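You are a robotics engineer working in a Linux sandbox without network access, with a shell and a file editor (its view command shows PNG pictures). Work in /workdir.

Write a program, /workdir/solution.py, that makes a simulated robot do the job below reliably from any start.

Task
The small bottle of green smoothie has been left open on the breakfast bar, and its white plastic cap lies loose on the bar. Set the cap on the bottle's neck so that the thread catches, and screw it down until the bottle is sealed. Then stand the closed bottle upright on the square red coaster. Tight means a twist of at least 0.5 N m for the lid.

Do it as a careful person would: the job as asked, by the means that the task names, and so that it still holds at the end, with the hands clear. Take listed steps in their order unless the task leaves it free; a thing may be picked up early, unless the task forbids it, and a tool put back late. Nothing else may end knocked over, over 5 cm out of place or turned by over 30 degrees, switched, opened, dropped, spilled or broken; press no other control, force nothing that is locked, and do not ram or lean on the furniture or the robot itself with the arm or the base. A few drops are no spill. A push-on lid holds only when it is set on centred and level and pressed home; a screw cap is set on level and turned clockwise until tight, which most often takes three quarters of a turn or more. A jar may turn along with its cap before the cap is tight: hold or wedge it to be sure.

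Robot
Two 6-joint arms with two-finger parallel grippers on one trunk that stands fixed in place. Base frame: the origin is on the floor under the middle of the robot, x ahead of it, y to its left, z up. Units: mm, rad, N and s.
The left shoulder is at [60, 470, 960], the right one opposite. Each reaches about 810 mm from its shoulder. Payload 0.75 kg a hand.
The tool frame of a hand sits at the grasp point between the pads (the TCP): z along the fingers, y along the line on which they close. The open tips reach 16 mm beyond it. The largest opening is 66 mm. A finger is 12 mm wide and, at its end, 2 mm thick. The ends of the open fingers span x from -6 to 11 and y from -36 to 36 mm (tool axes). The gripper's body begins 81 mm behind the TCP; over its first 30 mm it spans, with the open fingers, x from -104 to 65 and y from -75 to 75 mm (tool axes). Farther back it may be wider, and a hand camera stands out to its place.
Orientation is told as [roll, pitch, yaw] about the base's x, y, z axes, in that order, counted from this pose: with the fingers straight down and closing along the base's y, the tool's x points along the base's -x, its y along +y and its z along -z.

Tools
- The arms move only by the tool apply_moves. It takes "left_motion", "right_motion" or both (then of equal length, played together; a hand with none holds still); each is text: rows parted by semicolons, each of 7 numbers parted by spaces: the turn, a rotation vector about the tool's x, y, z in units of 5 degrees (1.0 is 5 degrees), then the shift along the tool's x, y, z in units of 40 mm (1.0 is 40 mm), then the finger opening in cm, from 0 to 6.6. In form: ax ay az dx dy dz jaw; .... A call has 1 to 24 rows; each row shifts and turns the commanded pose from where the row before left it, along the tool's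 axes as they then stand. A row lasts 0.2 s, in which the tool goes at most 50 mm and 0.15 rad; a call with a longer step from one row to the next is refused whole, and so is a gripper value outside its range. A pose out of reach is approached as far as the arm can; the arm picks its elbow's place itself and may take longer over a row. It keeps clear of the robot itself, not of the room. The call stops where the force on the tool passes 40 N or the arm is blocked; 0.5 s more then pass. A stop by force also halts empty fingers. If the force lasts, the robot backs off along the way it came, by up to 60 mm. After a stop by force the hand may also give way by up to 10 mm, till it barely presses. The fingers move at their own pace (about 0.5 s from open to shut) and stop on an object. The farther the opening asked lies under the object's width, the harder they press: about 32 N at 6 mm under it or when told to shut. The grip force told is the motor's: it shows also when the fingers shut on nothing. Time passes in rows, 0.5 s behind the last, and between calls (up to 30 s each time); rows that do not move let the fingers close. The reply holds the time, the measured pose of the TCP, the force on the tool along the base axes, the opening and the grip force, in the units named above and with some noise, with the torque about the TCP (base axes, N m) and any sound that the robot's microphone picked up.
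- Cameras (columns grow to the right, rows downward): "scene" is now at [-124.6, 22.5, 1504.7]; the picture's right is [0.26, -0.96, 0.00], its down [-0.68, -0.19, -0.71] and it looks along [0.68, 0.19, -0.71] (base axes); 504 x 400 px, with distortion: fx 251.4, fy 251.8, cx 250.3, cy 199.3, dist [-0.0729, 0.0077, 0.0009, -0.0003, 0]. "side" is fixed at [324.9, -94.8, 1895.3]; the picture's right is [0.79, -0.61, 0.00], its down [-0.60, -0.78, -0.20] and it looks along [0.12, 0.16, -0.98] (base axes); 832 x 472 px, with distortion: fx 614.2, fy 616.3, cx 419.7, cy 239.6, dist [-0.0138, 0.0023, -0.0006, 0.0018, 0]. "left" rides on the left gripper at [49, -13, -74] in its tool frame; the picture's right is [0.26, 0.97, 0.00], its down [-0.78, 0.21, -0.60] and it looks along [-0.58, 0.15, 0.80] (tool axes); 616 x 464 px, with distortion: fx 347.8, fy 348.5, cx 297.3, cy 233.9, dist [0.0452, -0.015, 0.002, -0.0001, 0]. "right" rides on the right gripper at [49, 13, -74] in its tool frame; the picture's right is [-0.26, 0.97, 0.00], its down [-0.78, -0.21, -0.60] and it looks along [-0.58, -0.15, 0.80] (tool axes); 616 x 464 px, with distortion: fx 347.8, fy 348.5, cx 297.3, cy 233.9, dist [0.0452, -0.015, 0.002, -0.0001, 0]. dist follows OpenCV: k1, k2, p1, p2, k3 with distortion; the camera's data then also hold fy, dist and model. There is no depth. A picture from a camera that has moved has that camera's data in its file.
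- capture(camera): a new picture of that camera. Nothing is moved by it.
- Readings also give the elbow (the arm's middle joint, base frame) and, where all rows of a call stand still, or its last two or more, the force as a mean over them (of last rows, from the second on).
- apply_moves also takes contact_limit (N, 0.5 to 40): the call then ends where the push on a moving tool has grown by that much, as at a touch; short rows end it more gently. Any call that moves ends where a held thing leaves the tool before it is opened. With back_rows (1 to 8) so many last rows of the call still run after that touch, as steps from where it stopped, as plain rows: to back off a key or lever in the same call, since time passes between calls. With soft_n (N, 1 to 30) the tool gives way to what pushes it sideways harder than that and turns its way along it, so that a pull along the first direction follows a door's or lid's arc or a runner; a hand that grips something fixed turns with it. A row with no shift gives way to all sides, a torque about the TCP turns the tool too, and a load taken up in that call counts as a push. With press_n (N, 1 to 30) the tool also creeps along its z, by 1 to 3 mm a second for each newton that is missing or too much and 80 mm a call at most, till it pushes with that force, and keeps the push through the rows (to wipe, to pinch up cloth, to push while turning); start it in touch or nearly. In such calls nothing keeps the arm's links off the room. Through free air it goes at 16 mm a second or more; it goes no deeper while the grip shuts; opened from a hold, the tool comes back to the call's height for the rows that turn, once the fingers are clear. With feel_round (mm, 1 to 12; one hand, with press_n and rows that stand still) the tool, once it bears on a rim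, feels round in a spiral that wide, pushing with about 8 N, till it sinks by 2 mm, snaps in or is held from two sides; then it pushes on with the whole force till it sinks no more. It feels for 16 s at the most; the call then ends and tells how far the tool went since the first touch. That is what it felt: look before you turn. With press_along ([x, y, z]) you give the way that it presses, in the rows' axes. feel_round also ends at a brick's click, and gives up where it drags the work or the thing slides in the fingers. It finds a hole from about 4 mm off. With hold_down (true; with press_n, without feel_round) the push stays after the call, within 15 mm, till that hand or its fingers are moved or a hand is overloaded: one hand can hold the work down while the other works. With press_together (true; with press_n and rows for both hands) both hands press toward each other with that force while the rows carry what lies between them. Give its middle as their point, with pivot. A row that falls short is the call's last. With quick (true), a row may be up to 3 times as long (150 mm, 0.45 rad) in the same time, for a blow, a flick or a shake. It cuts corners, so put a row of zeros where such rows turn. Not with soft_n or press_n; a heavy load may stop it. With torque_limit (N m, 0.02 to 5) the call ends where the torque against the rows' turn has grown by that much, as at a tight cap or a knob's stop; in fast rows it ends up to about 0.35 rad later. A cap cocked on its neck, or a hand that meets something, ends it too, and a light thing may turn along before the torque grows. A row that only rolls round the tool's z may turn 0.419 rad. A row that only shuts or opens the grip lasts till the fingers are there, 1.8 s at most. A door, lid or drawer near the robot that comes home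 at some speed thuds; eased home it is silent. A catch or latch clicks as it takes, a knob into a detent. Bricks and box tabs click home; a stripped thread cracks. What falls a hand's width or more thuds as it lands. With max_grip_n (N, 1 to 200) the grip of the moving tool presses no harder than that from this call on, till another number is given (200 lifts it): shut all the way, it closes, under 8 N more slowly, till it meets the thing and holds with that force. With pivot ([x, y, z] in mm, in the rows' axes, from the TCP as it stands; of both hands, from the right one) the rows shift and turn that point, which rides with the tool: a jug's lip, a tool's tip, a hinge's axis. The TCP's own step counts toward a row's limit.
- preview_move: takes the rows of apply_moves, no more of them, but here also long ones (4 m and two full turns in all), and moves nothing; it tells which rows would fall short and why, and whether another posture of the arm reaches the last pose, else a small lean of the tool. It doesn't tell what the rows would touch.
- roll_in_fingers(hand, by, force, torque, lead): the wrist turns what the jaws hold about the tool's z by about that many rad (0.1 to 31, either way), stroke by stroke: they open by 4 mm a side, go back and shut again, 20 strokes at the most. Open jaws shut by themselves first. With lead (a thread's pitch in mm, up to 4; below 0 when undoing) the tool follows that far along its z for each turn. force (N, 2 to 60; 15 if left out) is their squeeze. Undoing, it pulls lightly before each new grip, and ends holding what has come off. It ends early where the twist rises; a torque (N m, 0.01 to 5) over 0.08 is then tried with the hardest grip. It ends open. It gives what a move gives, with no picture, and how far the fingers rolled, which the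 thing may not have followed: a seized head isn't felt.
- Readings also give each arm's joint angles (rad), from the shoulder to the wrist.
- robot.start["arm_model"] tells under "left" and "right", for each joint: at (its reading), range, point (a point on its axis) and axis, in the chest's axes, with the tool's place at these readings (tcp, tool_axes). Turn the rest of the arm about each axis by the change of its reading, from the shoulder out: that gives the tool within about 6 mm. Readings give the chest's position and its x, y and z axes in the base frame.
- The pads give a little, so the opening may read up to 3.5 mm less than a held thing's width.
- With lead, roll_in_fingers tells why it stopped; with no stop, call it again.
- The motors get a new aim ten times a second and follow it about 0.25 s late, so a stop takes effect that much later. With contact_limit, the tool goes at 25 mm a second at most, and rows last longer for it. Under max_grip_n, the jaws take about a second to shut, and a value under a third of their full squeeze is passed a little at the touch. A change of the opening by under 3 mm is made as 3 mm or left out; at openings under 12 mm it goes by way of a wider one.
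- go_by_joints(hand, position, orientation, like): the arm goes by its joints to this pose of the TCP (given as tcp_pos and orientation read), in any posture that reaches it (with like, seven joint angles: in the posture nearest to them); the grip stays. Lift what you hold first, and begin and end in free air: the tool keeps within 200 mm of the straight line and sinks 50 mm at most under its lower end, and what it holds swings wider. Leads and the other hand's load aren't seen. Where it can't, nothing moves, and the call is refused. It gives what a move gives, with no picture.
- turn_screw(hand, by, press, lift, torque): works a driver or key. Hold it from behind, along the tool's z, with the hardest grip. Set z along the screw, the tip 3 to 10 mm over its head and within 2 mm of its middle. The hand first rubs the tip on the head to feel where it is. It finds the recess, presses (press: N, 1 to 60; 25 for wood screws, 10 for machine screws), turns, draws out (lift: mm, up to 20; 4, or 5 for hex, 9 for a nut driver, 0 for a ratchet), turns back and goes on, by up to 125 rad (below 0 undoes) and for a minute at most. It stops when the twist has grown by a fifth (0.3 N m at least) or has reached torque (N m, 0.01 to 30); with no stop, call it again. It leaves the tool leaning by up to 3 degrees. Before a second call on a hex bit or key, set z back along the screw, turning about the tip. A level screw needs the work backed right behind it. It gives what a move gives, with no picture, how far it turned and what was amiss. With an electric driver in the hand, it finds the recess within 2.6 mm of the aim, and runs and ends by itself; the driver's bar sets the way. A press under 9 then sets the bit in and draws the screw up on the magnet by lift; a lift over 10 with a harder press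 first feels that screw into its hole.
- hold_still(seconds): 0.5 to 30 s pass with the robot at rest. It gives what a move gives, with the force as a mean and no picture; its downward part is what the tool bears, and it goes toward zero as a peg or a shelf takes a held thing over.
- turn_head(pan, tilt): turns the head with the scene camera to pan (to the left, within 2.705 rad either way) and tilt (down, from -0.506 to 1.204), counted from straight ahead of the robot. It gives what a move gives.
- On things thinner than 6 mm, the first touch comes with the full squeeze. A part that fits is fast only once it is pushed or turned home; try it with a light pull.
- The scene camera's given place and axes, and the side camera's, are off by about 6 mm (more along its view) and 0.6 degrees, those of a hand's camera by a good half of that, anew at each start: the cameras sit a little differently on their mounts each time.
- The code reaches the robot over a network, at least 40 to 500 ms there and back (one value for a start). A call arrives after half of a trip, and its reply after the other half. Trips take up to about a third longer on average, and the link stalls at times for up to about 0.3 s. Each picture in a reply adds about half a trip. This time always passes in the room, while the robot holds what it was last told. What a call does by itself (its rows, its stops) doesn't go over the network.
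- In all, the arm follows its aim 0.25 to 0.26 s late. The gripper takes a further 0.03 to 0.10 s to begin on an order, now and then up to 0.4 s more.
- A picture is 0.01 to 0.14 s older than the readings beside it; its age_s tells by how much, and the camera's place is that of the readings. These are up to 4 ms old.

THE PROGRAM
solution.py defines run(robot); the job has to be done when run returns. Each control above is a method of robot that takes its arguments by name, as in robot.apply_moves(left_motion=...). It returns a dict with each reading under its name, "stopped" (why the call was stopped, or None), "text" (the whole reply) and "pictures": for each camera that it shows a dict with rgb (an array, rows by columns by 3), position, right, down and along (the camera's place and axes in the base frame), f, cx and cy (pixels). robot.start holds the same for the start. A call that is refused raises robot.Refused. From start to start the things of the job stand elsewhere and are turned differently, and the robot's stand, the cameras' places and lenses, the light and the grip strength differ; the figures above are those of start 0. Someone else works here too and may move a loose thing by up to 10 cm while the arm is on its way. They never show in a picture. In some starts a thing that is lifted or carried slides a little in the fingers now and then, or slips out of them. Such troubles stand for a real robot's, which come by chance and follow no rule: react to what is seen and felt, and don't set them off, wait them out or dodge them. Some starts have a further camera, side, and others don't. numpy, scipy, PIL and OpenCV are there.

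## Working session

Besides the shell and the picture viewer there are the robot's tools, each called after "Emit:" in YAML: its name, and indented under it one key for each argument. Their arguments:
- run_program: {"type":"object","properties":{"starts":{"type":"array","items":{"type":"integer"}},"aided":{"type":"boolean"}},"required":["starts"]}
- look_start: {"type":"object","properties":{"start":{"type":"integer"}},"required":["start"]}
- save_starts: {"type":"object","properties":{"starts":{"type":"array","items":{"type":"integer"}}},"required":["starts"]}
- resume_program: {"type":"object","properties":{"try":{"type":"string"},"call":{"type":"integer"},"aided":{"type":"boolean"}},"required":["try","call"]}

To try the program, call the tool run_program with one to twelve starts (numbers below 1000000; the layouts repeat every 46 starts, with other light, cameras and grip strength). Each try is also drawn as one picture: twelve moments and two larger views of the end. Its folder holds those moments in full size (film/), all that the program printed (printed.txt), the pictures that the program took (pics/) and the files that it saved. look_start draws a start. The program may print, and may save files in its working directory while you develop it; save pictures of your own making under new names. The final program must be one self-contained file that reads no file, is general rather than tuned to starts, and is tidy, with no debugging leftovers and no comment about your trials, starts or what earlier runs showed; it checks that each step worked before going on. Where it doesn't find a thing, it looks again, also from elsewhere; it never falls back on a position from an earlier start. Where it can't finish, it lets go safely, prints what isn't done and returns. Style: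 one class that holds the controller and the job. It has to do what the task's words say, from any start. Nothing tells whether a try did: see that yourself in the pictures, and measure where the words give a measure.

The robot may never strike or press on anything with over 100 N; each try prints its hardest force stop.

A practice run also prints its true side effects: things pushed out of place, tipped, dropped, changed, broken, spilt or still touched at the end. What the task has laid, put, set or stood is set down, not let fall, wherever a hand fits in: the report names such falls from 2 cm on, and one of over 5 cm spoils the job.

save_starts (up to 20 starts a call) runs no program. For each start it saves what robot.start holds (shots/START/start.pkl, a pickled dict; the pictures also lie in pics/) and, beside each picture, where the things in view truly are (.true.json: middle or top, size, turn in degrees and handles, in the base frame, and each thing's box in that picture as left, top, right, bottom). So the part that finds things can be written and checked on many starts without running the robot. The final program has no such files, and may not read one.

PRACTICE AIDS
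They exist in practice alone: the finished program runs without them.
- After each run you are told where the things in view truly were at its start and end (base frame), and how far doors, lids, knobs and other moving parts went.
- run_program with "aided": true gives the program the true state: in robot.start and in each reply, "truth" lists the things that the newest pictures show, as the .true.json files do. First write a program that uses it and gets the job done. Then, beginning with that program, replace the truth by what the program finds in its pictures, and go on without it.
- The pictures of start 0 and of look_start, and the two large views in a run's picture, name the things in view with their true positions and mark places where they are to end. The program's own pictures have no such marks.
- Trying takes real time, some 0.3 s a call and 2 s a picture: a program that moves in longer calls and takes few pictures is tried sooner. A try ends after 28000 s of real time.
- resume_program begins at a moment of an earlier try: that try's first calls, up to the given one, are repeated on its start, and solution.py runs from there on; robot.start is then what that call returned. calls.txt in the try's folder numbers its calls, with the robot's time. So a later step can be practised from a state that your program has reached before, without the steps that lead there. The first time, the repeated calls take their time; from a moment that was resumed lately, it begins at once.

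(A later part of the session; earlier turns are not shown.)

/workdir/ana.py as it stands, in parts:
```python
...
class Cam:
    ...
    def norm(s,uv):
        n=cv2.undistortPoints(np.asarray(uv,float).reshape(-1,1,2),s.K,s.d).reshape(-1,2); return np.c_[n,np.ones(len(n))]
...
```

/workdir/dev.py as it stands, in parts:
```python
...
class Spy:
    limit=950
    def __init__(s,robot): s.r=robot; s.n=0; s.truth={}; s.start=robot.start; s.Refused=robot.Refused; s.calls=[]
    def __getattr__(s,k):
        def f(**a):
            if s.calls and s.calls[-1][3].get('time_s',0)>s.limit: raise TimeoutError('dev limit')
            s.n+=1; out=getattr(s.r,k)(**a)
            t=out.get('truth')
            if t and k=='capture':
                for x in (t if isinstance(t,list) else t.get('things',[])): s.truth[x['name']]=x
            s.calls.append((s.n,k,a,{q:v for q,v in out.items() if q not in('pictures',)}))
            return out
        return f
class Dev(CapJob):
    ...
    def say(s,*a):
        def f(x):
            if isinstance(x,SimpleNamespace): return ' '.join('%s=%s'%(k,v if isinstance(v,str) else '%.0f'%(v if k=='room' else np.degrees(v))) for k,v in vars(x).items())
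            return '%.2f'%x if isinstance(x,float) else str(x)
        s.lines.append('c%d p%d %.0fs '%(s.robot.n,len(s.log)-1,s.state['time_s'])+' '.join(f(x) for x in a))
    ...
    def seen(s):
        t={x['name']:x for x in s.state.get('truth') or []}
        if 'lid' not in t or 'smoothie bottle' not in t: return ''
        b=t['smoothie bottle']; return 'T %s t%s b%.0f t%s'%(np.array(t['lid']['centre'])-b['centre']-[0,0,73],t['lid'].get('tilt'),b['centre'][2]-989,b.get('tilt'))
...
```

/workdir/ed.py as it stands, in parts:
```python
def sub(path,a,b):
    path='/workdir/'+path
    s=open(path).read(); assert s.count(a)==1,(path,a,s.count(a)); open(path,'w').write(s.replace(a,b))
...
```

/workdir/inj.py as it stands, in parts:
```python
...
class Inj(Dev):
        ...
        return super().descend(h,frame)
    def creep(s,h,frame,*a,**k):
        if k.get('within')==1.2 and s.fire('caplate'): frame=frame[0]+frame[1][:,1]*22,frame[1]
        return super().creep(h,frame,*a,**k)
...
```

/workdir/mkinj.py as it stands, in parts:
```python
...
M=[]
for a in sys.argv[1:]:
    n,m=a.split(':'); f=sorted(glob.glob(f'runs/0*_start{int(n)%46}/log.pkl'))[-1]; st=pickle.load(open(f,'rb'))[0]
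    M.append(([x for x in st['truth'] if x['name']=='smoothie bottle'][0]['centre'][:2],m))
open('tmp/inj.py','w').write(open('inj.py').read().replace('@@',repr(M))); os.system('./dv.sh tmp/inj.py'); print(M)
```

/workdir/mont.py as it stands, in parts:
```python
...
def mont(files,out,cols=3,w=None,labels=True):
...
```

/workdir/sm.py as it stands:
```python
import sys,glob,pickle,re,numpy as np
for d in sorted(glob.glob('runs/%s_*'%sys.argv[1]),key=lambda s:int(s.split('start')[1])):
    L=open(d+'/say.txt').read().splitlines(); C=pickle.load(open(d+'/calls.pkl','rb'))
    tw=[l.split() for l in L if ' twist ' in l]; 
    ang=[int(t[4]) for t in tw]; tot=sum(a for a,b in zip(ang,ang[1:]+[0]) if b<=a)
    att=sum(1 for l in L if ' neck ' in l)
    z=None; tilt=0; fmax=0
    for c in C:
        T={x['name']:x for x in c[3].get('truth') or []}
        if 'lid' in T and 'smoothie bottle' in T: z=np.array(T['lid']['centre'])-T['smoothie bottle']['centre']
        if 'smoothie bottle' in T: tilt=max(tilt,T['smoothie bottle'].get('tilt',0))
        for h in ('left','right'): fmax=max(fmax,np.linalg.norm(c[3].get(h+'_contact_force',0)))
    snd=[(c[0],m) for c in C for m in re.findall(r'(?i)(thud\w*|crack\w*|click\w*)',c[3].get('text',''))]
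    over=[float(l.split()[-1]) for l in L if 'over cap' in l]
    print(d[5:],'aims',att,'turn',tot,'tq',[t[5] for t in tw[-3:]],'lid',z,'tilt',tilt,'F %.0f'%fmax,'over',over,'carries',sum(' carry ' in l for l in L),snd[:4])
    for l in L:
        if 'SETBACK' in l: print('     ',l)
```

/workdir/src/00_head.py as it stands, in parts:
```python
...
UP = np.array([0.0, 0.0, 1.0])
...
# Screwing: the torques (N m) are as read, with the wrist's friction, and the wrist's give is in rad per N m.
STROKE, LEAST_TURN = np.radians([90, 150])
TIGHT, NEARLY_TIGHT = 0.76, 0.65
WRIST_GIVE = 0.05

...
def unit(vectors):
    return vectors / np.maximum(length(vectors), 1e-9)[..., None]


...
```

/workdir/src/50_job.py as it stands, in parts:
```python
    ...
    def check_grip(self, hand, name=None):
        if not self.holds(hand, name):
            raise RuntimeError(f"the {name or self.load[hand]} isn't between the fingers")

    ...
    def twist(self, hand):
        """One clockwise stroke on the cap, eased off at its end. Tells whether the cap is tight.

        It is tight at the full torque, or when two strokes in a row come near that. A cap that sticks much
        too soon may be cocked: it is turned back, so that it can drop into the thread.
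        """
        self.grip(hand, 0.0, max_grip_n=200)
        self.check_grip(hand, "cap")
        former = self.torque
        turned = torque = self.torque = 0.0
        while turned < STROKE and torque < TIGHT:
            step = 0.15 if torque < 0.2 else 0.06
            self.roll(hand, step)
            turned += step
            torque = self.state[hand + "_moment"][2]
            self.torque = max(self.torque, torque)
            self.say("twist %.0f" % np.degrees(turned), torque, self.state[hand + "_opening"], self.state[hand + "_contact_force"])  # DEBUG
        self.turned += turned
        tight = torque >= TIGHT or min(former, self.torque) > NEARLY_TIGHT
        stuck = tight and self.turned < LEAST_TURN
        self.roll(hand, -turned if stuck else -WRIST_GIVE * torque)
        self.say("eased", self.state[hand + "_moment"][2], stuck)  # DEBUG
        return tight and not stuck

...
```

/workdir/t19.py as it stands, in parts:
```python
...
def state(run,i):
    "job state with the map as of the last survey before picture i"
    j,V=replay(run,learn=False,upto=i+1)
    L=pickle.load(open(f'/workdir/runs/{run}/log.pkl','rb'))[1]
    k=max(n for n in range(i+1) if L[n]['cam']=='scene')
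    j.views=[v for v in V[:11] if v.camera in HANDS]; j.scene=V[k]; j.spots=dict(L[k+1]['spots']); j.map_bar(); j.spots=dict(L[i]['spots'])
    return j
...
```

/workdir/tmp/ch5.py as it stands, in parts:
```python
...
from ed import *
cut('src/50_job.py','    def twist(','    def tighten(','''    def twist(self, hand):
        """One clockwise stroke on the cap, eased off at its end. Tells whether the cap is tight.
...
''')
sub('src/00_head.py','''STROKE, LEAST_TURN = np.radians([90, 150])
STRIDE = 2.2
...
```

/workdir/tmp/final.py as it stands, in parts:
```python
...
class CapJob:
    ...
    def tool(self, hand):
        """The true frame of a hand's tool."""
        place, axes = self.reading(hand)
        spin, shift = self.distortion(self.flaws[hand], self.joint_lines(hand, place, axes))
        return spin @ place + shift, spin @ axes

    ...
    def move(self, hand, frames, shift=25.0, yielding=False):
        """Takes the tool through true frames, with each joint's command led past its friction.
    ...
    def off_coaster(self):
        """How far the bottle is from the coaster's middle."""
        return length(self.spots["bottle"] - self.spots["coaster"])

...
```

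Emit:
run_program:
  starts: [30,31,32,33,34,35,36,37,38,39,40,41]

```text
start 30: the program ran to its end; ended at 448 s after 305 calls; force stops 0; side effects: none; picture: runs/026_start30/film.png
truly, at the start (base frame, mm): smoothie bottle middle [455.0, -10.0, 989.0], turned -45.0 degrees; coaster middle [603.0, 13.0, 918.0], turned 35.0 degrees; spray bottle trigger middle [402.0, -332.0, 1140.0], turned to -0.0 degrees (shut 0.0, open 20.0); spray bottle middle [370.0, -350.0, 1050.0], turned -150.0 degrees; dish brush middle [430.0, -600.0, 935.0], turned -100.0 degrees; lid middle [430.0, 160.0, 922.0], turned -180.0 degrees; disposer button middle [510.0, -290.0, 928.0], slid to -0.0 (shut 0.0, open 5.0); print button middle [455.0, -127.0, 951.0], slid to -0.0 (shut 0.0, open 2.0); date labeler middle [490.0, -153.0, 940.0], turned -180.0 degrees; filter faucet lever middle [645.0, -290.0, 955.0], turned to -0.0 degrees (shut 0.0, open 50.0)
truly, at the end (base frame, mm): smoothie bottle middle [606.0, 12.0, 995.0], turned -47.0 degrees; coaster middle [603.0, 13.0, 918.0], turned 35.0 degrees; spray bottle trigger middle [402.0, -332.0, 1140.0], turned to -0.0 degrees (shut 0.0, open 20.0); spray bottle middle [370.0, -350.0, 1050.0], turned -150.0 degrees; dish brush middle [430.0, -600.0, 935.0], turned -100.0 degrees; disposer button middle [510.0, -290.0, 928.0], slid to -0.0 (shut 0.0, open 5.0)
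truly, parts that move: spray bottle trigger turns from 0 (shut) to 20 (open) degrees: -0 at the start, -0 to -0 on the way, -0 at the end; disposer button slides from 0 (shut) to 5 (open) mm: -0 at the start, -0 to -0 on the way, -0 at the end; print button slides from 0 (shut) to 2 (open) mm: -0 at the start, -0 to -0 on the way, -0 at the end; filter faucet lever turns from 0 (shut) to 50 (open) degrees: -0 at the start, -0 to -0 on the way, -0 at the end; kitchen scale tare button slides from 0 (shut) to 2 (open) mm: -0 at the start, -0 to -0 on the way, -0 at the end
Done: the cap took 280 degrees and 0.77 N m, and the bottle stands 11 mm from the coaster's middle.

start 31: the program ran to its end; ended at 478 s after 302 calls; force stops 0; side effects: none; picture: runs/026_start31/film.png
truly, at the start (base frame, mm): smoothie bottle middle [454.0, 51.0, 989.0], turned -89.0 degrees; coaster middle [669.0, 113.0, 918.0], turned 8.0 degrees; spray bottle trigger middle [402.0, -332.0, 1140.0], turned to -0.0 degrees (shut 0.0, open 20.0); spray bottle middle [370.0, -350.0, 1050.0], turned -150.0 degrees; lid middle [430.0, 160.0, 922.0], turned -180.0 degrees; dish brush middle [430.0, -600.0, 935.0], turned -100.0 degrees; disposer button middle [510.0, -290.0, 928.0], slid to -0.0 (shut 0.0, open 5.0); date labeler middle [490.0, -153.0, 940.0], turned -180.0 degrees; print button middle [455.0, -127.0, 951.0], slid to -0.0 (shut 0.0, open 2.0); filter faucet lever middle [645.0, -290.0, 955.0], turned to -0.0 degrees (shut 0.0, open 50.0)
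truly, at the end (base frame, mm): smoothie bottle middle [664.0, 112.0, 995.0], turned -102.0 degrees; coaster middle [669.0, 113.0, 918.0], turned 8.0 degrees; spray bottle trigger middle [402.0, -332.0, 1140.0], turned to -0.0 degrees (shut 0.0, open 20.0); spray bottle middle [370.0, -350.0, 1050.0], turned -150.0 degrees; dish brush middle [430.0, -600.0, 935.0], turned -100.0 degrees; disposer button middle [510.0, -290.0, 928.0], slid to -0.0 (shut 0.0, open 5.0)
truly, parts that move: spray bottle trigger turns from 0 (shut) to 20 (open) degrees: -0 at the start, -0 to -0 on the way, -0 at the end; disposer button slides from 0 (shut) to 5 (open) mm: -0 at the start, -0 to -0 on the way, -0 at the end; print button slides from 0 (shut) to 2 (open) mm: -0 at the start, -0 to -0 on the way, -0 at the end; filter faucet lever turns from 0 (shut) to 50 (open) degrees: -0 at the start, -0 to -0 on the way, -0 at the end; kitchen scale tare button slides from 0 (shut) to 2 (open) mm: -0 at the start, -0 to -0 on the way, -0 at the end
Setback: the bottle slides in the fingers.
Done: the cap took 270 degrees and 0.77 N m, and the bottle stands 3 mm from the coaster's middle.

start 32: the program ran to its end; ended at 561 s after 317 calls; force stops 0; side effects: none; picture: runs/026_start32/film.png
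truly, at the start (base frame, mm): smoothie bottle middle [488.0, -80.0, 989.0], turned -84.0 degrees; coaster middle [671.0, 90.0, 918.0], turned 48.0 degrees; spray bottle trigger middle [452.0, -382.0, 1140.0], turned to -0.0 degrees (shut 0.0, open 20.0); lid middle [480.0, 110.0, 922.0], turned 180.0 degrees; print button middle [505.0, -177.0, 951.0], slid to -0.0 (shut 0.0, open 2.0); spray bottle middle [420.0, -400.0, 1050.0], turned -150.0 degrees; date labeler middle [540.0, -203.0, 940.0], turned 180.0 degrees; disposer button middle [560.0, -340.0, 928.0], slid to -0.0 (shut 0.0, open 5.0)
truly, at the end (base frame, mm): smoothie bottle middle [671.0, 91.0, 995.0], turned -61.0 degrees; coaster middle [671.0, 90.0, 918.0], turned 48.0 degrees; spray bottle trigger middle [452.0, -382.0, 1140.0], turned to -0.0 degrees (shut 0.0, open 20.0); spray bottle middle [420.0, -400.0, 1050.0], turned -150.0 degrees; dish brush middle [480.0, -650.0, 935.0], turned -100.0 degrees
truly, parts that move: spray bottle trigger turns from 0 (shut) to 20 (open) degrees: -0 at the start, -0 to -0 on the way, -0 at the end; print button slides from 0 (shut) to 2 (open) mm: -0 at the start, -0 to -0 on the way, -0 at the end; disposer button slides from 0 (shut) to 5 (open) mm: -0 at the start, -0 to -0 on the way, -0 at the end; filter faucet lever turns from 0 (shut) to 50 (open) degrees: -0 at the start, -0 to -0 on the way, -0 at the end; kitchen scale tare button slides from 0 (shut) to 2 (open) mm: -0 at the start, -0 to -0 on the way, -0 at the end
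Done: the cap took 270 degrees and 0.82 N m, and the bottle stands 5 mm from the coaster's middle.

start 33: the program ran to its end; ended at 531 s after 301 calls; force stops 0; side effects: none; picture: runs/026_start33/film.png
truly, at the start (base frame, mm): smoothie bottle middle [439.0, 92.0, 989.0], turned -174.0 degrees; coaster middle [670.0, 88.0, 918.0], turned -75.0 degrees; spray bottle trigger middle [402.0, -282.0, 1140.0], turned to -0.0 degrees (shut 0.0, open 20.0); spray bottle middle [370.0, -300.0, 1050.0], turned -150.0 degrees; lid middle [430.0, 210.0, 922.0], turned -180.0 degrees; dish brush middle [430.0, -550.0, 935.0], turned -100.0 degrees; print button middle [455.0, -77.0, 951.0], slid to -0.0 (shut 0.0, open 2.0); disposer button middle [510.0, -240.0, 928.0], slid to -0.0 (shut 0.0, open 5.0); date labeler middle [490.0, -103.0, 940.0], turned -180.0 degrees
truly, at the end (base frame, mm): smoothie bottle middle [672.0, 91.0, 995.0], turned -173.0 degrees; coaster middle [670.0, 88.0, 918.0], turned -75.0 degrees; dish brush middle [430.0, -550.0, 935.0], turned -100.0 degrees; spray bottle trigger middle [402.0, -282.0, 1140.0], turned to -0.0 degrees (shut 0.0, open 20.0); spray bottle middle [370.0, -300.0, 1050.0], turned -150.0 degrees
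truly, parts that move: spray bottle trigger turns from 0 (shut) to 20 (open) degrees: -0 at the start, -0 to -0 on the way, -0 at the end; print button slides from 0 (shut) to 2 (open) mm: -0 at the start, -0 to -0 on the way, -0 at the end; disposer button slides from 0 (shut) to 5 (open) mm: -0 at the start, -0 to -0 on the way, -0 at the end; kitchen scale tare button slides from 0 (shut) to 2 (open) mm: -0 at the start, -0 to -0 on the way, -0 at the end; filter faucet lever turns from 0 (shut) to 50 (open) degrees: -0 at the start, -0 to -0 on the way, -0 at the end
Done: the cap took 263 degrees and 0.76 N m, and the bottle stands 3 mm from the coaster's middle.

start 34: the program ran to its end; ended at 562 s after 363 calls; force stops 0; side effects: none; picture: runs/026_start34/film.png
truly, at the start (base frame, mm): smoothie bottle middle [546.0, -110.0, 989.0], turned -164.0 degrees; coaster middle [586.0, 130.0, 918.0], turned 123.0 degrees; spray bottle trigger middle [402.0, -432.0, 1140.0], turned to -0.0 degrees (shut 0.0, open 20.0); print button middle [455.0, -227.0, 951.0], slid to -0.0 (shut 0.0, open 2.0); lid middle [430.0, 60.0, 922.0], turned 180.0 degrees; date labeler middle [490.0, -253.0, 940.0], turned 180.0 degrees; spray bottle middle [370.0, -450.0, 1050.0], turned -150.0 degrees; disposer button middle [510.0, -390.0, 928.0], slid to -0.0 (shut 0.0, open 5.0)
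truly, at the end (base frame, mm): smoothie bottle middle [587.0, 129.0, 995.0], turned -133.0 degrees; coaster middle [586.0, 129.0, 918.0], turned 124.0 degrees; spray bottle trigger middle [402.0, -432.0, 1140.0], turned to -0.0 degrees (shut 0.0, open 20.0); spray bottle middle [370.0, -450.0, 1050.0], turned -150.0 degrees; dish brush middle [430.0, -700.0, 935.0], turned -100.0 degrees; disposer button middle [510.0, -390.0, 928.0], slid to -0.0 (shut 0.0, open 5.0); date labeler middle [490.0, -253.0, 940.0], turned 180.0 degrees; print button middle [455.0, -227.0, 951.0], slid to -0.0 (shut 0.0, open 2.0)
truly, parts that move: spray bottle trigger turns from 0 (shut) to 20 (open) degrees: -0 at the start, -0 to -0 on the way, -0 at the end; print button slides from 0 (shut) to 2 (open) mm: -0 at the start, -0 to -0 on the way, -0 at the end; disposer button slides from 0 (shut) to 5 (open) mm: -0 at the start, -0 to -0 on the way, -0 at the end; filter faucet lever turns from 0 (shut) to 50 (open) degrees: -0 at the start, -0 to -0 on the way, -0 at the end; kitchen scale tare button slides from 0 (shut) to 2 (open) mm: -0 at the start, -0 to -0 on the way, -0 at the end
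Setback: the bottle slides in the fingers.
Done: the cap took 266 degrees and 0.78 N m, and the bottle stands 3 mm from the coaster's middle.

start 35: the program ran to its end; ended at 733 s after 484 calls; force stops 0; side effects: none; picture: runs/026_start35/film.png
truly, at the start (base frame, mm): smoothie bottle middle [518.0, -146.0, 989.0], turned 86.0 degrees; coaster middle [591.0, -19.0, 918.0], turned 107.0 degrees; lid middle [430.0, -40.0, 922.0], turned -180.0 degrees; print button middle [455.0, -327.0, 951.0], slid to -0.0 (shut 0.0, open 2.0); date labeler middle [490.0, -353.0, 940.0], turned -180.0 degrees; spray bottle middle [370.0, -550.0, 1050.0], turned -150.0 degrees
truly, at the end (base frame, mm): smoothie bottle middle [596.0, -18.0, 995.0], turned 62.0 degrees; coaster middle [591.0, -19.0, 918.0], turned 107.0 degrees; spray bottle trigger middle [402.0, -532.0, 1140.0], turned to -0.0 degrees (shut 0.0, open 20.0); spray bottle middle [370.0, -550.0, 1050.0], turned -150.0 degrees; disposer button middle [510.0, -490.0, 928.0], slid to -0.0 (shut 0.0, open 5.0); print button middle [455.0, -327.0, 951.0], slid to -0.0 (shut 0.0, open 2.0); date labeler middle [490.0, -353.0, 940.0], turned -180.0 degrees; dish brush middle [430.0, -800.0, 935.0], turned -100.0 degrees
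truly, parts that move: print button slides from 0 (shut) to 2 (open) mm: -0 at the start, -0 to -0 on the way, -0 at the end; disposer button slides from 0 (shut) to 5 (open) mm: -0 at the start, -0 to -0 on the way, -0 at the end; spray bottle trigger turns from 0 (shut) to 20 (open) degrees: -0 at the start, -0 to -0 on the way, -0 at the end; filter faucet lever turns from 0 (shut) to 50 (open) degrees: -0 at the start, -0 to -0 on the way, -0 at the end; kitchen scale tare button slides from 0 (shut) to 2 (open) mm: -0 at the start, -0 to -0 on the way, -0 at the end
Setback: the bottle slides in the fingers.
Setback: the bottle slides in the fingers.
Setback: the bottle slides in the fingers.
Setback: the bottle slides in the fingers.
Setback: the bottle slides in the fingers.
Done: the cap took 296 degrees and 0.76 N m, and the bottle stands 5 mm from the coaster's middle.

start 36: the program ran to its end; ended at 609 s after 391 calls; force stops 0; side effects: none; picture: runs/026_start36/film.png
truly, at the start (base frame, mm): smoothie bottle middle [442.0, 26.0, 989.0], turned 30.0 degrees; coaster middle [682.0, 57.0, 918.0], turned 71.0 degrees; spray bottle trigger middle [402.0, -332.0, 1140.0], turned to -0.0 degrees (shut 0.0, open 20.0); spray bottle middle [370.0, -350.0, 1050.0], turned -150.0 degrees; dish brush middle [430.0, -600.0, 935.0], turned -100.0 degrees; lid middle [430.0, 160.0, 922.0], turned -180.0 degrees; disposer button middle [510.0, -290.0, 928.0], slid to -0.0 (shut 0.0, open 5.0); print button middle [455.0, -127.0, 951.0], slid to -0.0 (shut 0.0, open 2.0); date labeler middle [490.0, -153.0, 940.0], turned -180.0 degrees; filter faucet lever middle [645.0, -290.0, 955.0], turned to -0.0 degrees (shut 0.0, open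 50.0)
truly, at the end (base frame, mm): smoothie bottle middle [684.0, 56.0, 995.0], turned 37.0 degrees; coaster middle [681.0, 57.0, 918.0], turned 71.0 degrees; spray bottle trigger middle [402.0, -332.0, 1140.0], turned to -0.0 degrees (shut 0.0, open 20.0); spray bottle middle [370.0, -350.0, 1050.0], turned -150.0 degrees; dish brush middle [430.0, -600.0, 935.0], turned -100.0 degrees; disposer button middle [510.0, -290.0, 928.0], slid to -0.0 (shut 0.0, open 5.0)
truly, parts that move: spray bottle trigger turns from 0 (shut) to 20 (open) degrees: -0 at the start, -0 to -0 on the way, -0 at the end; disposer button slides from 0 (shut) to 5 (open) mm: -0 at the start, -0 to -0 on the way, -0 at the end; print button slides from 0 (shut) to 2 (open) mm: -0 at the start, -0 to -0 on the way, -0 at the end; filter faucet lever turns from 0 (shut) to 50 (open) degrees: -0 at the start, -0 to -0 on the way, -0 at the end; kitchen scale tare button slides from 0 (shut) to 2 (open) mm: -0 at the start, -0 to -0 on the way, -0 at the end
Done: the cap took 651 degrees and 0.87 N m, and the bottle stands 3 mm from the coaster's middle.

start 37: the program ran to its end; ended at 642 s after 349 calls; force stops 0; side effects: none; picture: runs/026_start37/film.png
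truly, at the start (base frame, mm): smoothie bottle middle [450.0, 95.0, 989.0], turned 22.0 degrees; coaster middle [603.0, 252.0, 918.0], turned -118.0 degrees; spray bottle trigger middle [402.0, -282.0, 1140.0], turned to -0.0 degrees (shut 0.0, open 20.0); spray bottle middle [370.0, -300.0, 1050.0], turned -150.0 degrees; dish brush middle [430.0, -550.0, 935.0], turned -100.0 degrees; lid middle [430.0, 210.0, 922.0], turned -180.0 degrees; disposer button middle [510.0, -240.0, 928.0], slid to -0.0 (shut 0.0, open 5.0); print button middle [455.0, -77.0, 951.0], slid to -0.0 (shut 0.0, open 2.0)
truly, at the end (base frame, mm): smoothie bottle middle [604.0, 253.0, 995.0], turned 11.0 degrees; coaster middle [603.0, 252.0, 918.0], turned -118.0 degrees; dish brush middle [430.0, -550.0, 935.0], turned -100.0 degrees; spray bottle trigger middle [402.0, -282.0, 1140.0], turned to -0.0 degrees (shut 0.0, open 20.0); spray bottle middle [370.0, -300.0, 1050.0], turned -150.0 degrees
truly, parts that move: spray bottle trigger turns from 0 (shut) to 20 (open) degrees: -0 at the start, -0 to -0 on the way, -0 at the end; disposer button slides from 0 (shut) to 5 (open) mm: -0 at the start, -0 to -0 on the way, -0 at the end; print button slides from 0 (shut) to 2 (open) mm: -0 at the start, -0 to -0 on the way, -0 at the end; filter faucet lever turns from 0 (shut) to 50 (open) degrees: -0 at the start, -0 to -0 on the way, -0 at the end; kitchen scale tare button slides from 0 (shut) to 2 (open) mm: -0 at the start, -0 to -0 on the way, -0 at the end
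Done: the cap took 481 degrees and 0.78 N m, and the bottle stands 6 mm from the coaster's middle.

start 38: the program ran to its end; ended at 690 s after 367 calls; force stops 0; side effects: none; picture: runs/026_start38/film.png
truly, at the start (base frame, mm): smoothie bottle middle [422.0, -31.0, 989.0], turned 125.0 degrees; coaster middle [583.0, 145.0, 918.0], turned 174.0 degrees; spray bottle trigger middle [402.0, -382.0, 1140.0], turned to -0.0 degrees (shut 0.0, open 20.0); spray bottle middle [370.0, -400.0, 1050.0], turned -150.0 degrees; lid middle [430.0, 110.0, 922.0], turned -180.0 degrees; dish brush middle [430.0, -650.0, 935.0], turned -100.0 degrees; disposer button middle [510.0, -340.0, 928.0], slid to -0.0 (shut 0.0, open 5.0); date labeler middle [490.0, -203.0, 940.0], turned -180.0 degrees; print button middle [455.0, -177.0, 951.0], slid to -0.0 (shut 0.0, open 2.0); filter faucet lever middle [645.0, -340.0, 955.0], turned to -0.0 degrees (shut 0.0, open 50.0)
truly, at the end (base frame, mm): smoothie bottle middle [581.0, 148.0, 995.0], turned 99.0 degrees; coaster middle [583.0, 145.0, 918.0], turned 174.0 degrees; spray bottle trigger middle [402.0, -382.0, 1140.0], turned to -0.0 degrees (shut 0.0, open 20.0); spray bottle middle [370.0, -400.0, 1050.0], turned -150.0 degrees; dish brush middle [430.0, -650.0, 935.0], turned -100.0 degrees; disposer button middle [510.0, -340.0, 928.0], slid to -0.0 (shut 0.0, open 5.0)
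truly, parts that move: spray bottle trigger turns from 0 (shut) to 20 (open) degrees: -0 at the start, -0 to -0 on the way, -0 at the end; disposer button slides from 0 (shut) to 5 (open) mm: -0 at the start, -0 to -0 on the way, -0 at the end; print button slides from 0 (shut) to 2 (open) mm: -0 at the start, -0 to -0 on the way, -0 at the end; filter faucet lever turns from 0 (shut) to 50 (open) degrees: -0 at the start, -0 to -0 on the way, -0 at the end; kitchen scale tare button slides from 0 (shut) to 2 (open) mm: -0 at the start, -0 to -0 on the way, -0 at the end
Done: the cap took 495 degrees and 0.89 N m, and the bottle stands 11 mm from the coaster's middle.

start 39: the program ran to its end; ended at 661 s after 437 calls; force stops 0; side effects: none; picture: runs/026_start39/film.png
truly, at the start (base frame, mm): smoothie bottle middle [405.0, -132.0, 989.0], turned -128.0 degrees; coaster middle [631.0, -81.0, 918.0], turned -62.0 degrees; print button middle [455.0, -227.0, 951.0], slid to -0.0 (shut 0.0, open 2.0); spray bottle trigger middle [402.0, -432.0, 1140.0], turned to -0.0 degrees (shut 0.0, open 20.0); date labeler middle [490.0, -253.0, 940.0], turned -180.0 degrees; lid middle [430.0, 60.0, 922.0], turned -180.0 degrees; spray bottle middle [370.0, -450.0, 1050.0], turned -150.0 degrees; disposer button middle [510.0, -390.0, 928.0], slid to -0.0 (shut 0.0, open 5.0)
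truly, at the end (base frame, mm): smoothie bottle middle [633.0, -81.0, 995.0], turned -135.0 degrees; coaster middle [631.0, -81.0, 918.0], turned -62.0 degrees; spray bottle trigger middle [402.0, -432.0, 1140.0], turned to -0.0 degrees (shut 0.0, open 20.0); spray bottle middle [370.0, -450.0, 1050.0], turned -150.0 degrees; dish brush middle [430.0, -700.0, 935.0], turned -100.0 degrees; disposer button middle [510.0, -390.0, 928.0], slid to -0.0 (shut 0.0, open 5.0); date labeler middle [490.0, -253.0, 940.0], turned -180.0 degrees; print button middle [455.0, -227.0, 951.0], slid to -0.0 (shut 0.0, open 2.0)
truly, parts that move: print button slides from 0 (shut) to 2 (open) mm: -0 at the start, -0 to -0 on the way, -0 at the end; spray bottle trigger turns from 0 (shut) to 20 (open) degrees: -0 at the start, -0 to -0 on the way, -0 at the end; disposer button slides from 0 (shut) to 5 (open) mm: -0 at the start, -0 to -0 on the way, -0 at the end; filter faucet lever turns from 0 (shut) to 50 (open) degrees: -0 at the start, -0 to -0 on the way, -0 at the end; kitchen scale tare button slides from 0 (shut) to 2 (open) mm: -0 at the start, -0 to -0 on the way, -0 at the end
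Setback: the bottle slides in the fingers.
Setback: the bottle slides in the fingers.
Done: the cap took 459 degrees and 0.88 N m, and the bottle stands 3 mm from the coaster's middle.

start 40: the program ran to its end; ended at 591 s after 338 calls; force stops 0; side effects: none; picture: runs/026_start40/film.png
truly, at the start (base frame, mm): smoothie bottle middle [395.0, -64.0, 989.0], turned -90.0 degrees; coaster middle [545.0, 7.0, 918.0], turned -127.0 degrees; lid middle [430.0, 60.0, 922.0], turned -180.0 degrees; print button middle [455.0, -227.0, 951.0], slid to -0.0 (shut 0.0, open 2.0); spray bottle trigger middle [402.0, -432.0, 1140.0], turned to -0.0 degrees (shut 0.0, open 20.0); date labeler middle [490.0, -253.0, 940.0], turned -180.0 degrees; spray bottle middle [370.0, -450.0, 1050.0], turned -150.0 degrees; disposer button middle [510.0, -390.0, 928.0], slid to -0.0 (shut 0.0, open 5.0)
truly, at the end (base frame, mm): smoothie bottle middle [546.0, 9.0, 995.0], turned -88.0 degrees; coaster middle [545.0, 7.0, 918.0], turned -127.0 degrees; spray bottle trigger middle [402.0, -432.0, 1140.0], turned to -0.0 degrees (shut 0.0, open 20.0); spray bottle middle [370.0, -450.0, 1050.0], turned -150.0 degrees; dish brush middle [430.0, -700.0, 935.0], turned -100.0 degrees; disposer button middle [510.0, -390.0, 928.0], slid to -0.0 (shut 0.0, open 5.0); date labeler middle [490.0, -253.0, 940.0], turned -180.0 degrees; print button middle [455.0, -227.0, 951.0], slid to -0.0 (shut 0.0, open 2.0)
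truly, parts that move: print button slides from 0 (shut) to 2 (open) mm: -0 at the start, -0 to -0 on the way, -0 at the end; spray bottle trigger turns from 0 (shut) to 20 (open) degrees: -0 at the start, -0 to -0 on the way, -0 at the end; disposer button slides from 0 (shut) to 5 (open) mm: -0 at the start, -0 to -0 on the way, -0 at the end; filter faucet lever turns from 0 (shut) to 50 (open) degrees: -0 at the start, -0 to -0 on the way, -0 at the end; kitchen scale tare button slides from 0 (shut) to 2 (open) mm: -0 at the start, -0 to -0 on the way, -0 at the end
Done: the cap took 371 degrees and 0.81 N m, and the bottle stands 2 mm from the coaster's middle.

start 41: the program ran to its end; ended at 562 s after 376 calls; force stops 0; side effects: none; picture: runs/026_start41/film.png
truly, at the start (base frame, mm): smoothie bottle middle [475.0, 61.0, 989.0], turned 40.0 degrees; coaster middle [530.0, 278.0, 918.0], turned -108.0 degrees; spray bottle trigger middle [402.0, -282.0, 1140.0], turned to -0.0 degrees (shut 0.0, open 20.0); spray bottle middle [370.0, -300.0, 1050.0], turned -150.0 degrees; dish brush middle [430.0, -550.0, 935.0], turned -100.0 degrees; lid middle [430.0, 210.0, 922.0], turned -180.0 degrees; disposer button middle [510.0, -240.0, 928.0], slid to -0.0 (shut 0.0, open 5.0); print button middle [455.0, -77.0, 951.0], slid to -0.0 (shut 0.0, open 2.0)
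truly, at the end (base frame, mm): smoothie bottle middle [535.0, 279.0, 995.0], turned 42.0 degrees; coaster middle [530.0, 278.0, 918.0], turned -108.0 degrees; dish brush middle [430.0, -550.0, 935.0], turned -100.0 degrees; spray bottle trigger middle [402.0, -282.0, 1140.0], turned to -0.0 degrees (shut 0.0, open 20.0); spray bottle middle [370.0, -300.0, 1050.0], turned -150.0 degrees; lid middle [535.0, 279.0, 1065.0], turned -81.0 degrees
truly, parts that move: spray bottle trigger turns from 0 (shut) to 20 (open) degrees: -0 at the start, -0 to -0 on the way, -0 at the end; disposer button slides from 0 (shut) to 5 (open) mm: -0 at the start, -0 to -0 on the way, -0 at the end; print button slides from 0 (shut) to 2 (open) mm: -0 at the start, -0 to -0 on the way, -0 at the end; filter faucet lever turns from 0 (shut) to 50 (open) degrees: -0 at the start, -0 to -0 on the way, -0 at the end; kitchen scale tare button slides from 0 (shut) to 2 (open) mm: -0 at the start, -0 to -0 on the way, -0 at the end
Setback: the bottle slides in the fingers.
Setback: the bottle slides in the fingers.
Done: the cap took 263 degrees and 0.78 N m, and the bottle stands 11 mm from the coaster's middle.
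```

```bash
cd /workdir && cp solution.py tmp/final_026.py && ls runs/026_start36/pics | tail -12; ls runs/026_start36/film; cat runs/026_start36/pics/$(ls runs/026_start36/pics | grep json | tail -1) | head -c 900; cat mont.py
```

```text
409_left.json
409_left.png
411_left.json
411_left.png
413_left.json
413_left.png
415_left.json
415_left.png
417_right.json
417_right.png
437_scene.json
437_scene.png
00_0s.png
01_21s.png
02_66s.png
03_88s.png
04_112s.png
05_156s.png
06_199s.png
07_281s.png
08_349s.png
09_430s.png
10_596s.png
11_609s.png
{"position": [-120.0, -0.1, 1507.7], "right": [-0.002, -1.0, 0.0], "down": [-0.6837, 0.0014, -0.7297], "along": [0.7297, -0.0014, -0.6837], "f": 284.5, "cx": 250.3, "cy": 199.3, "fy": 284.9, "dist": [-0.0729, 0.0077, 0.0009, -0.0003, 0], "model": "radial", "age_s": 0.031}import sys,cv2,numpy as np
def mont(files,out,cols=3,w=None,labels=True):
    ims=[]
    for f in files:
        im=cv2.imread(f) if isinstance(f,str) else f
        if w: im=cv2.resize(im,(w,int(im.shape[0]*w/im.shape[1])),interpolation=cv2.INTER_AREA if w<im.shape[1] else cv2.INTER_CUBIC)
        if labels and isinstance(f,str):
            im=im.copy(); cv2.putText(im,f[-38:],(3,12),0,0.42,(0,255,255),1)
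        ims.append(im)
    H=max(i.shape[0] for i in ims);W=max(i.shape[1] for i in ims)
    rows=(len(ims)+cols-1)//cols
    M=np.zeros((rows*H,cols*W,3),np.uint8)
    for k,i in enumerate(ims):
        M[k//cols*H:k//cols*H+i.shape[0],k%cols*W:k%cols*W+i.shape[1]]=i
    cv2.imwrite(out,M)
if __name__=='__main__':
    mont(sys.argv[4:],sys.argv[1],int(sys.argv[2]),int(sys.argv[3]) or None)
```

View /workdir/runs/026_start36/film.png

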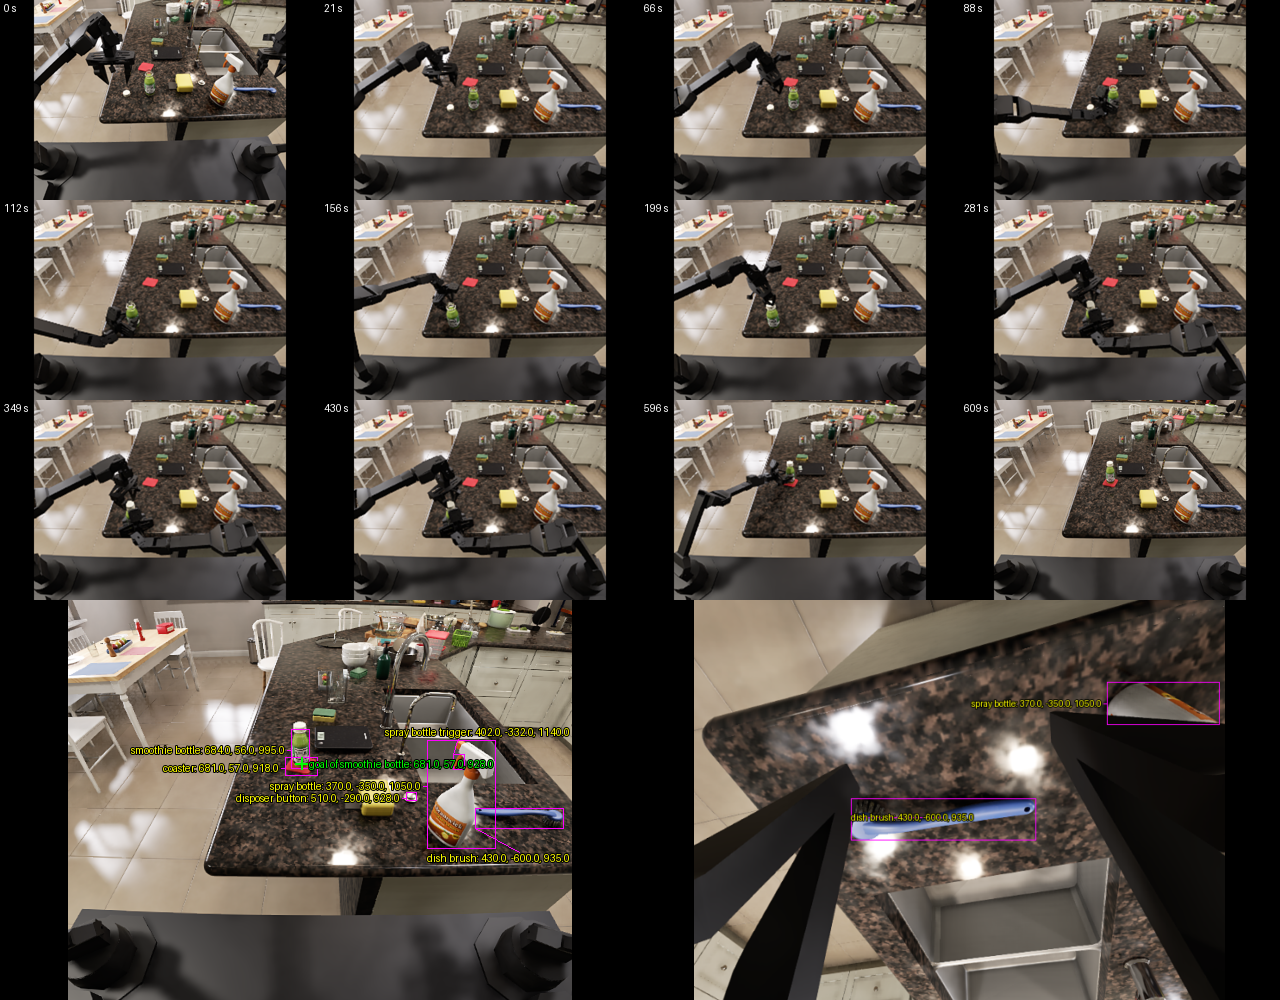

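```bash
cd /workdir && cat > t51.py <<'EOF'
import glob,json,cv2,numpy as np,sys
from mont import mont
ims=[];ends=[]
for d in sorted(glob.glob('runs/%s_*'%sys.argv[1]),key=lambda s:int(s.split('start')[1])):
    P=[(f,json.load(open(f))) for f in sorted(glob.glob(d+'/pics/*.json')) if 'true' not in f]
    low=[j['position'][2]<1030 for f,j in P]
    k=max(i for i in range(1,len(P)-1) if low[i] and low[i+1] and not low[i-1])+1
    im=cv2.imread(P[k][0][:-5]+'.png')[::-1,::-1]
    im=np.ascontiguousarray(im[60:330,190:490]); cv2.putText(im,d[-7:],(3,14),0,0.5,(0,0,255),1); ims.append(im)
mont(ims,'tmp/m.png',4)
EOF
python3 t51.py 026
```

```text
(no output)
```

View /workdir/tmp/m.png

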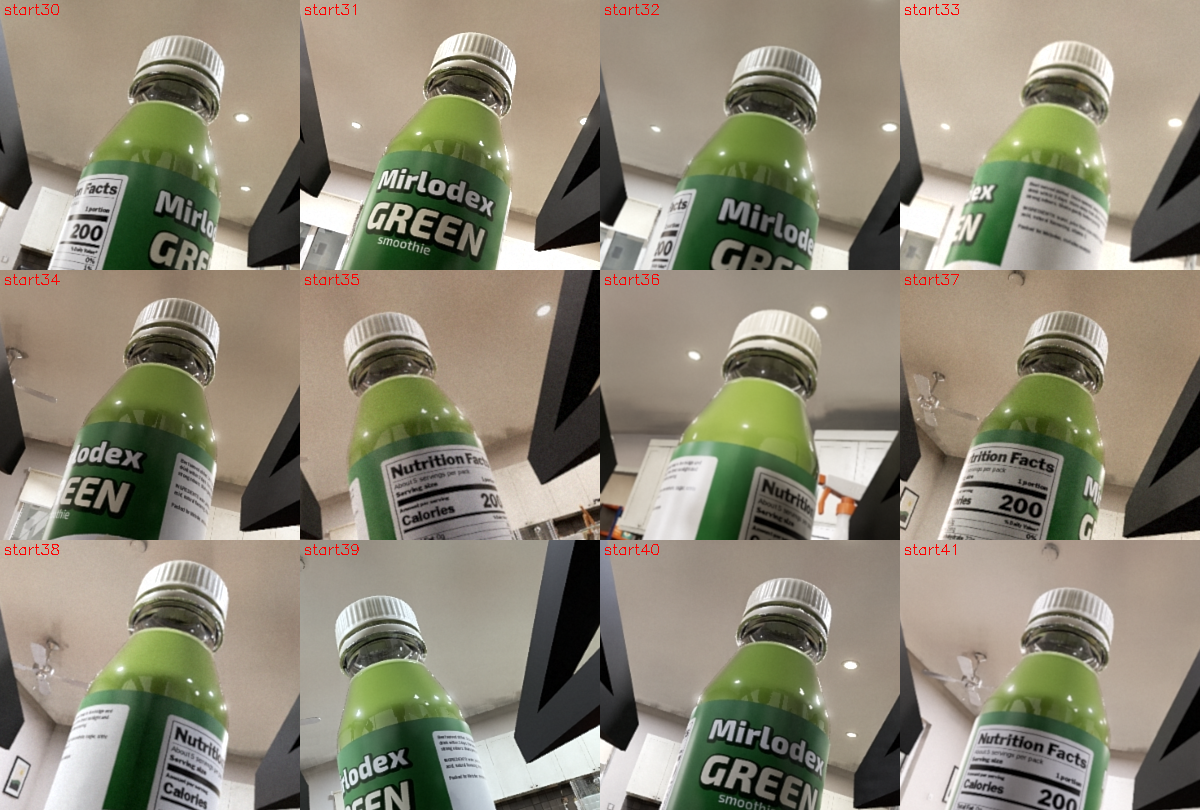

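```bash
cd /workdir && for r in 022 023 024; do python3 sm.py $r | awk '/turn/{printf "%s:%s ",$1,$5}'; done; echo; cat > t52.py <<'EOF'
import sys,pickle,numpy as np
np.set_printoptions(precision=1,suppress=True)
for run in sys.argv[1:]:
    C={c[0]:c for c in pickle.load(open(f'runs/{run}/calls.pkl','rb'))}
    print(run)
    L=open(f'runs/{run}/say.txt').read().splitlines(); on=False; row=[]
    for l in L:
        w=l.split(); c=int(w[0][1:])
        if w[3]=='turn': on=True
        if w[3]=='carry': on=False
        if on and w[3] in('twist','grip','eased'):
            T={x['name']:x for x in C[c][3].get('truth') or []}
            if 'lid' not in T: continue
            li=T['lid']; b=T.get('smoothie bottle')
            if b: B=b
            if w[3]=='twist' and int(w[4]) not in (9,26,52,77,95): continue
            print('  ',w[3],w[4],w[5],np.array(li['centre'])-B['centre'],'t',li.get('tilt'),'a',li.get('turn',li.get('yaw',li.get('turned'))),'bt',B.get('tilt'),B.get('turn',B.get('yaw')), 'Fz',l.split(',')[-1][:-1] if w[3]=='twist' else '')
EOF
python3 t52.py 025_start116
```

```text
022_start1:281 022_start3:267 022_start8:271 022_start9:278 022_start10:457 022_start11:281 022_start12:359 022_start13:271 022_start14:264 022_start15:267 022_start16:276 022_start23:267 023_start17:267 023_start18:457 023_start19:271 023_start20:264 023_start21:271 023_start22:264 023_start24:274 023_start25:0 023_start26:372 023_start27:362 023_start28:264 023_start29:281 024_start25:264 024_start54:0 024_start55:267 024_start57:0 024_start59:0 024_start60:290 024_start63:264 024_start64:267 024_start67:359 024_start68:260 
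025_start116
   grip right 0.00 [ 0.  0. 73.] t 0 a 173.0 bt 0 79.0 Fz 
   grip left 0.00 [ 0.  0. 73.] t 0 a 173.0 bt 0 78.0 Fz 
   twist 9 0.04 [ 0.  0. 73.] t 0 a 165.0 bt 0 78.0 Fz  9.1
   twist 26 0.05 [ 0.  0. 74.] t 0 a 148.0 bt 0 78.0 Fz  -0.4
   twist 52 0.01 [ 0.  0. 74.] t 0 a 122.0 bt 0 78.0 Fz  4.6
   twist 77 0.03 [ 0.  0. 75.] t 1 a 96.0 bt 0 78.0 Fz  1.1
   twist 95 0.01 [-1.  1. 75.] t 1 a 79.0 bt 0 78.0 Fz  0.0
   eased -0.01 False [-1.  0. 75.] t 1 a 79.0 bt 0 78.0 Fz 
   grip left 6.60 [ 0.  0. 73.] t 0 a 79.0 bt 0 78.0 Fz 
   grip left 0.00 [ 0.  1. 73.] t 0 a 79.0 bt 0 78.0 Fz 
   twist 9 0.07 [ 0.  0. 73.] t 0 a 70.0 bt 0 78.0 Fz  2.3
   twist 26 0.08 [ 0.  1. 73.] t 0 a 53.0 bt 0 78.0 Fz  0.4
   twist 52 0.11 [ 0. -1. 72.] t 0 a 28.0 bt 0 78.0 Fz  -0.8
   twist 77 0.07 [ 0. -1. 72.] t 0 a 2.0 bt 0 78.0 Fz  0.6
   twist 95 0.13 [ 0.  0. 72.] t 0 a -15.0 bt 0 78.0 Fz  0.0
   eased 0.08 False [ 0.  0. 72.] t 0 a -15.0 bt 0 78.0 Fz 
   grip left 6.60 [ 0.  0. 72.] t 0 a -15.0 bt 0 78.0 Fz 
   grip left 0.00 [ 0.  0. 72.] t 0 a -15.0 bt 0 78.0 Fz 
   twist 9 0.12 [ 0.  0. 72.] t 0 a -23.0 bt 0 78.0 Fz  -1.8
   twist 26 0.13 [ 0. -1. 72.] t 0 a -40.0 bt 0 78.0 Fz  -0.6
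   twist 52 0.11 [ 0.  0. 71.] t 0 a -67.0 bt 0 78.0 Fz  0.3
   twist 77 0.14 [ 0.  0. 71.] t 0 a -92.0 bt 0 78.0 Fz  0.1
   twist 95 0.01 [ 0.  0. 71.] t 0 a -109.0 bt 0 78.0 Fz  5.9
   eased 0.00 False [ 0.  0. 71.] t 0 a -109.0 bt 0 78.0 Fz 
   grip left 6.60 [ 0.  0. 71.] t 0 a -109.0 bt 0 78.0 Fz 
   grip left 0.00 [ 0.  0. 71.] t 0 a -108.0 bt 0 78.0 Fz 
   twist 9 0.04 [ 0.  0. 71.] t 0 a -116.0 bt 0 78.0 Fz  0.2
   twist 26 0.10 [ 1.  0. 71.] t 0 a -134.0 bt 0 78.0 Fz  -7.5
   twist 52 0.06 [ 0. -1. 70.] t 0 a -159.0 bt 0 78.0 Fz  4.1
   twist 77 0.76 [ 1.  0. 70.] t 1 a 177.0 bt 0 74.0 Fz  0.4
   eased 0.32 False [ 1.  0. 70.] t 1 a 177.0 bt 0 74.0 Fz 
   grip left 6.60 [ 0.  1. 70.] t 0 a 178.0 bt 0 74.0 Fz 
   grip right 6.60 [ 0.  0. 70.] t 0 a 178.0 bt 0 74.0 Fz 
```

```bash
cd /workdir && cat > t53.py <<'EOF'
import glob,pickle,numpy as np
n=0
for d in sorted(glob.glob('runs/02[2345]_*')):
    C=pickle.load(open(d+'/calls.pkl','rb')); st=pickle.load(open(d+'/log.pkl','rb'))[0]
    last={x['name']:(0,np.array(x['centre'])) for x in st['truth']}; n+=1; ev=[]
    held=0
    for c in C:
        r=c[3]
        if any(r.get(h+'_opening',66)<60 for h in('left','right')): held=c[0]
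        for x in r.get('truth') or []:
            p=np.array(x['centre'])
            if x['name'] in last:
                k,q=last[x['name']]
                if np.linalg.norm(p-q)>6 and (held<k or x['name'] not in('lid','smoothie bottle')): ev.append((c[0],x['name'],q,p))
            last[x['name']]=(c[0],p)
    if ev: print(d,ev[:3])
print(n)
EOF
python3 t53.py
```

```text
runs/024_start60 [(108, 'lid', array([436., 156., 923.]), array([433., 161., 931.])), (109, 'lid', array([433., 161., 931.]), array([434., 160., 922.]))]
46
```

```bash
cd /workdir && cp -r src tmp/src_026 && cat > tmp/ch6.py <<'EOF'
import sys,glob,re; sys.path.insert(0,'/workdir')
from ed import *
sub('src/50_job.py','''        """One clockwise stroke on the cap, eased off at its end. Tells whether the cap is tight.
''','''        """One clockwise stroke on the cap, under a light push and eased off at its end. Tells whether it is tight.
''')
sub('src/50_job.py','''        self.check_grip(hand, "cap")
        former = self.torque
''','''        self.check_grip(hand, "cap")
        place, axes = self.tool(hand)
        self.move(hand, [(place - PUSH * UP, axes)], yielding=True)
        self.say("pushed", self.tool(hand)[0] - place, self.state[hand + "_contact_force"], self.seen())  # DEBUG
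        former = self.torque
''')
sub('src/00_head.py','''STROKE, LEAST_TURN = np.radians([90, 150])
''','''STROKE, LEAST_TURN = np.radians([90, 150])
PUSH = 2.0
''')
sub('inj.py','''    def creep(s,h,frame,*a,**k):''','''    doubted=False
    def served(s):
        if s.sealed and s.off_coaster()<12 and not s.doubted:
            s.doubted=True; s.say('DOUBT',s.off_coaster()); d=s.spots['bottle']-s.spots['coaster']; s.spots['bottle']=s.spots['coaster']+14*unit(d)
            r=super().served(); s.say('close look',r,s.off_coaster()); return r
        return super().served()
    def creep(s,h,frame,*a,**k):''')
sub('mkinj.py','''    n,m=a.split(':'); f=''','''    n,m=a.split(':')
    if ',' in n: M.append(([float(x) for x in n.split(',')],m)); continue
    f=''')
EOF
python3 tmp/ch6.py; sed -i 's/    limit=950/    limit=1200/' dev.py; python3 mkinj.py 442,26:none 450,95:none 422,-31:none 405,-132:none 395,-64:none 10:none 18:none 24:none 1:bottle25 3:coaster70 5:coaster25 7:droplow
```

```text
[([442.0, 26.0], 'none'), ([450.0, 95.0], 'none'), ([422.0, -31.0], 'none'), ([405.0, -132.0], 'none'), ([395.0, -64.0], 'none'), ([431.0, -86.0], 'none'), ([441.0, 28.0], 'none'), ([511.0, 82.0], 'none'), ([533.0, 102.0], 'bottle25'), ([555.0, -140.0], 'coaster70'), ([467.0, 99.0], 'coaster25'), ([384.0, 19.0], 'droplow')]
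```

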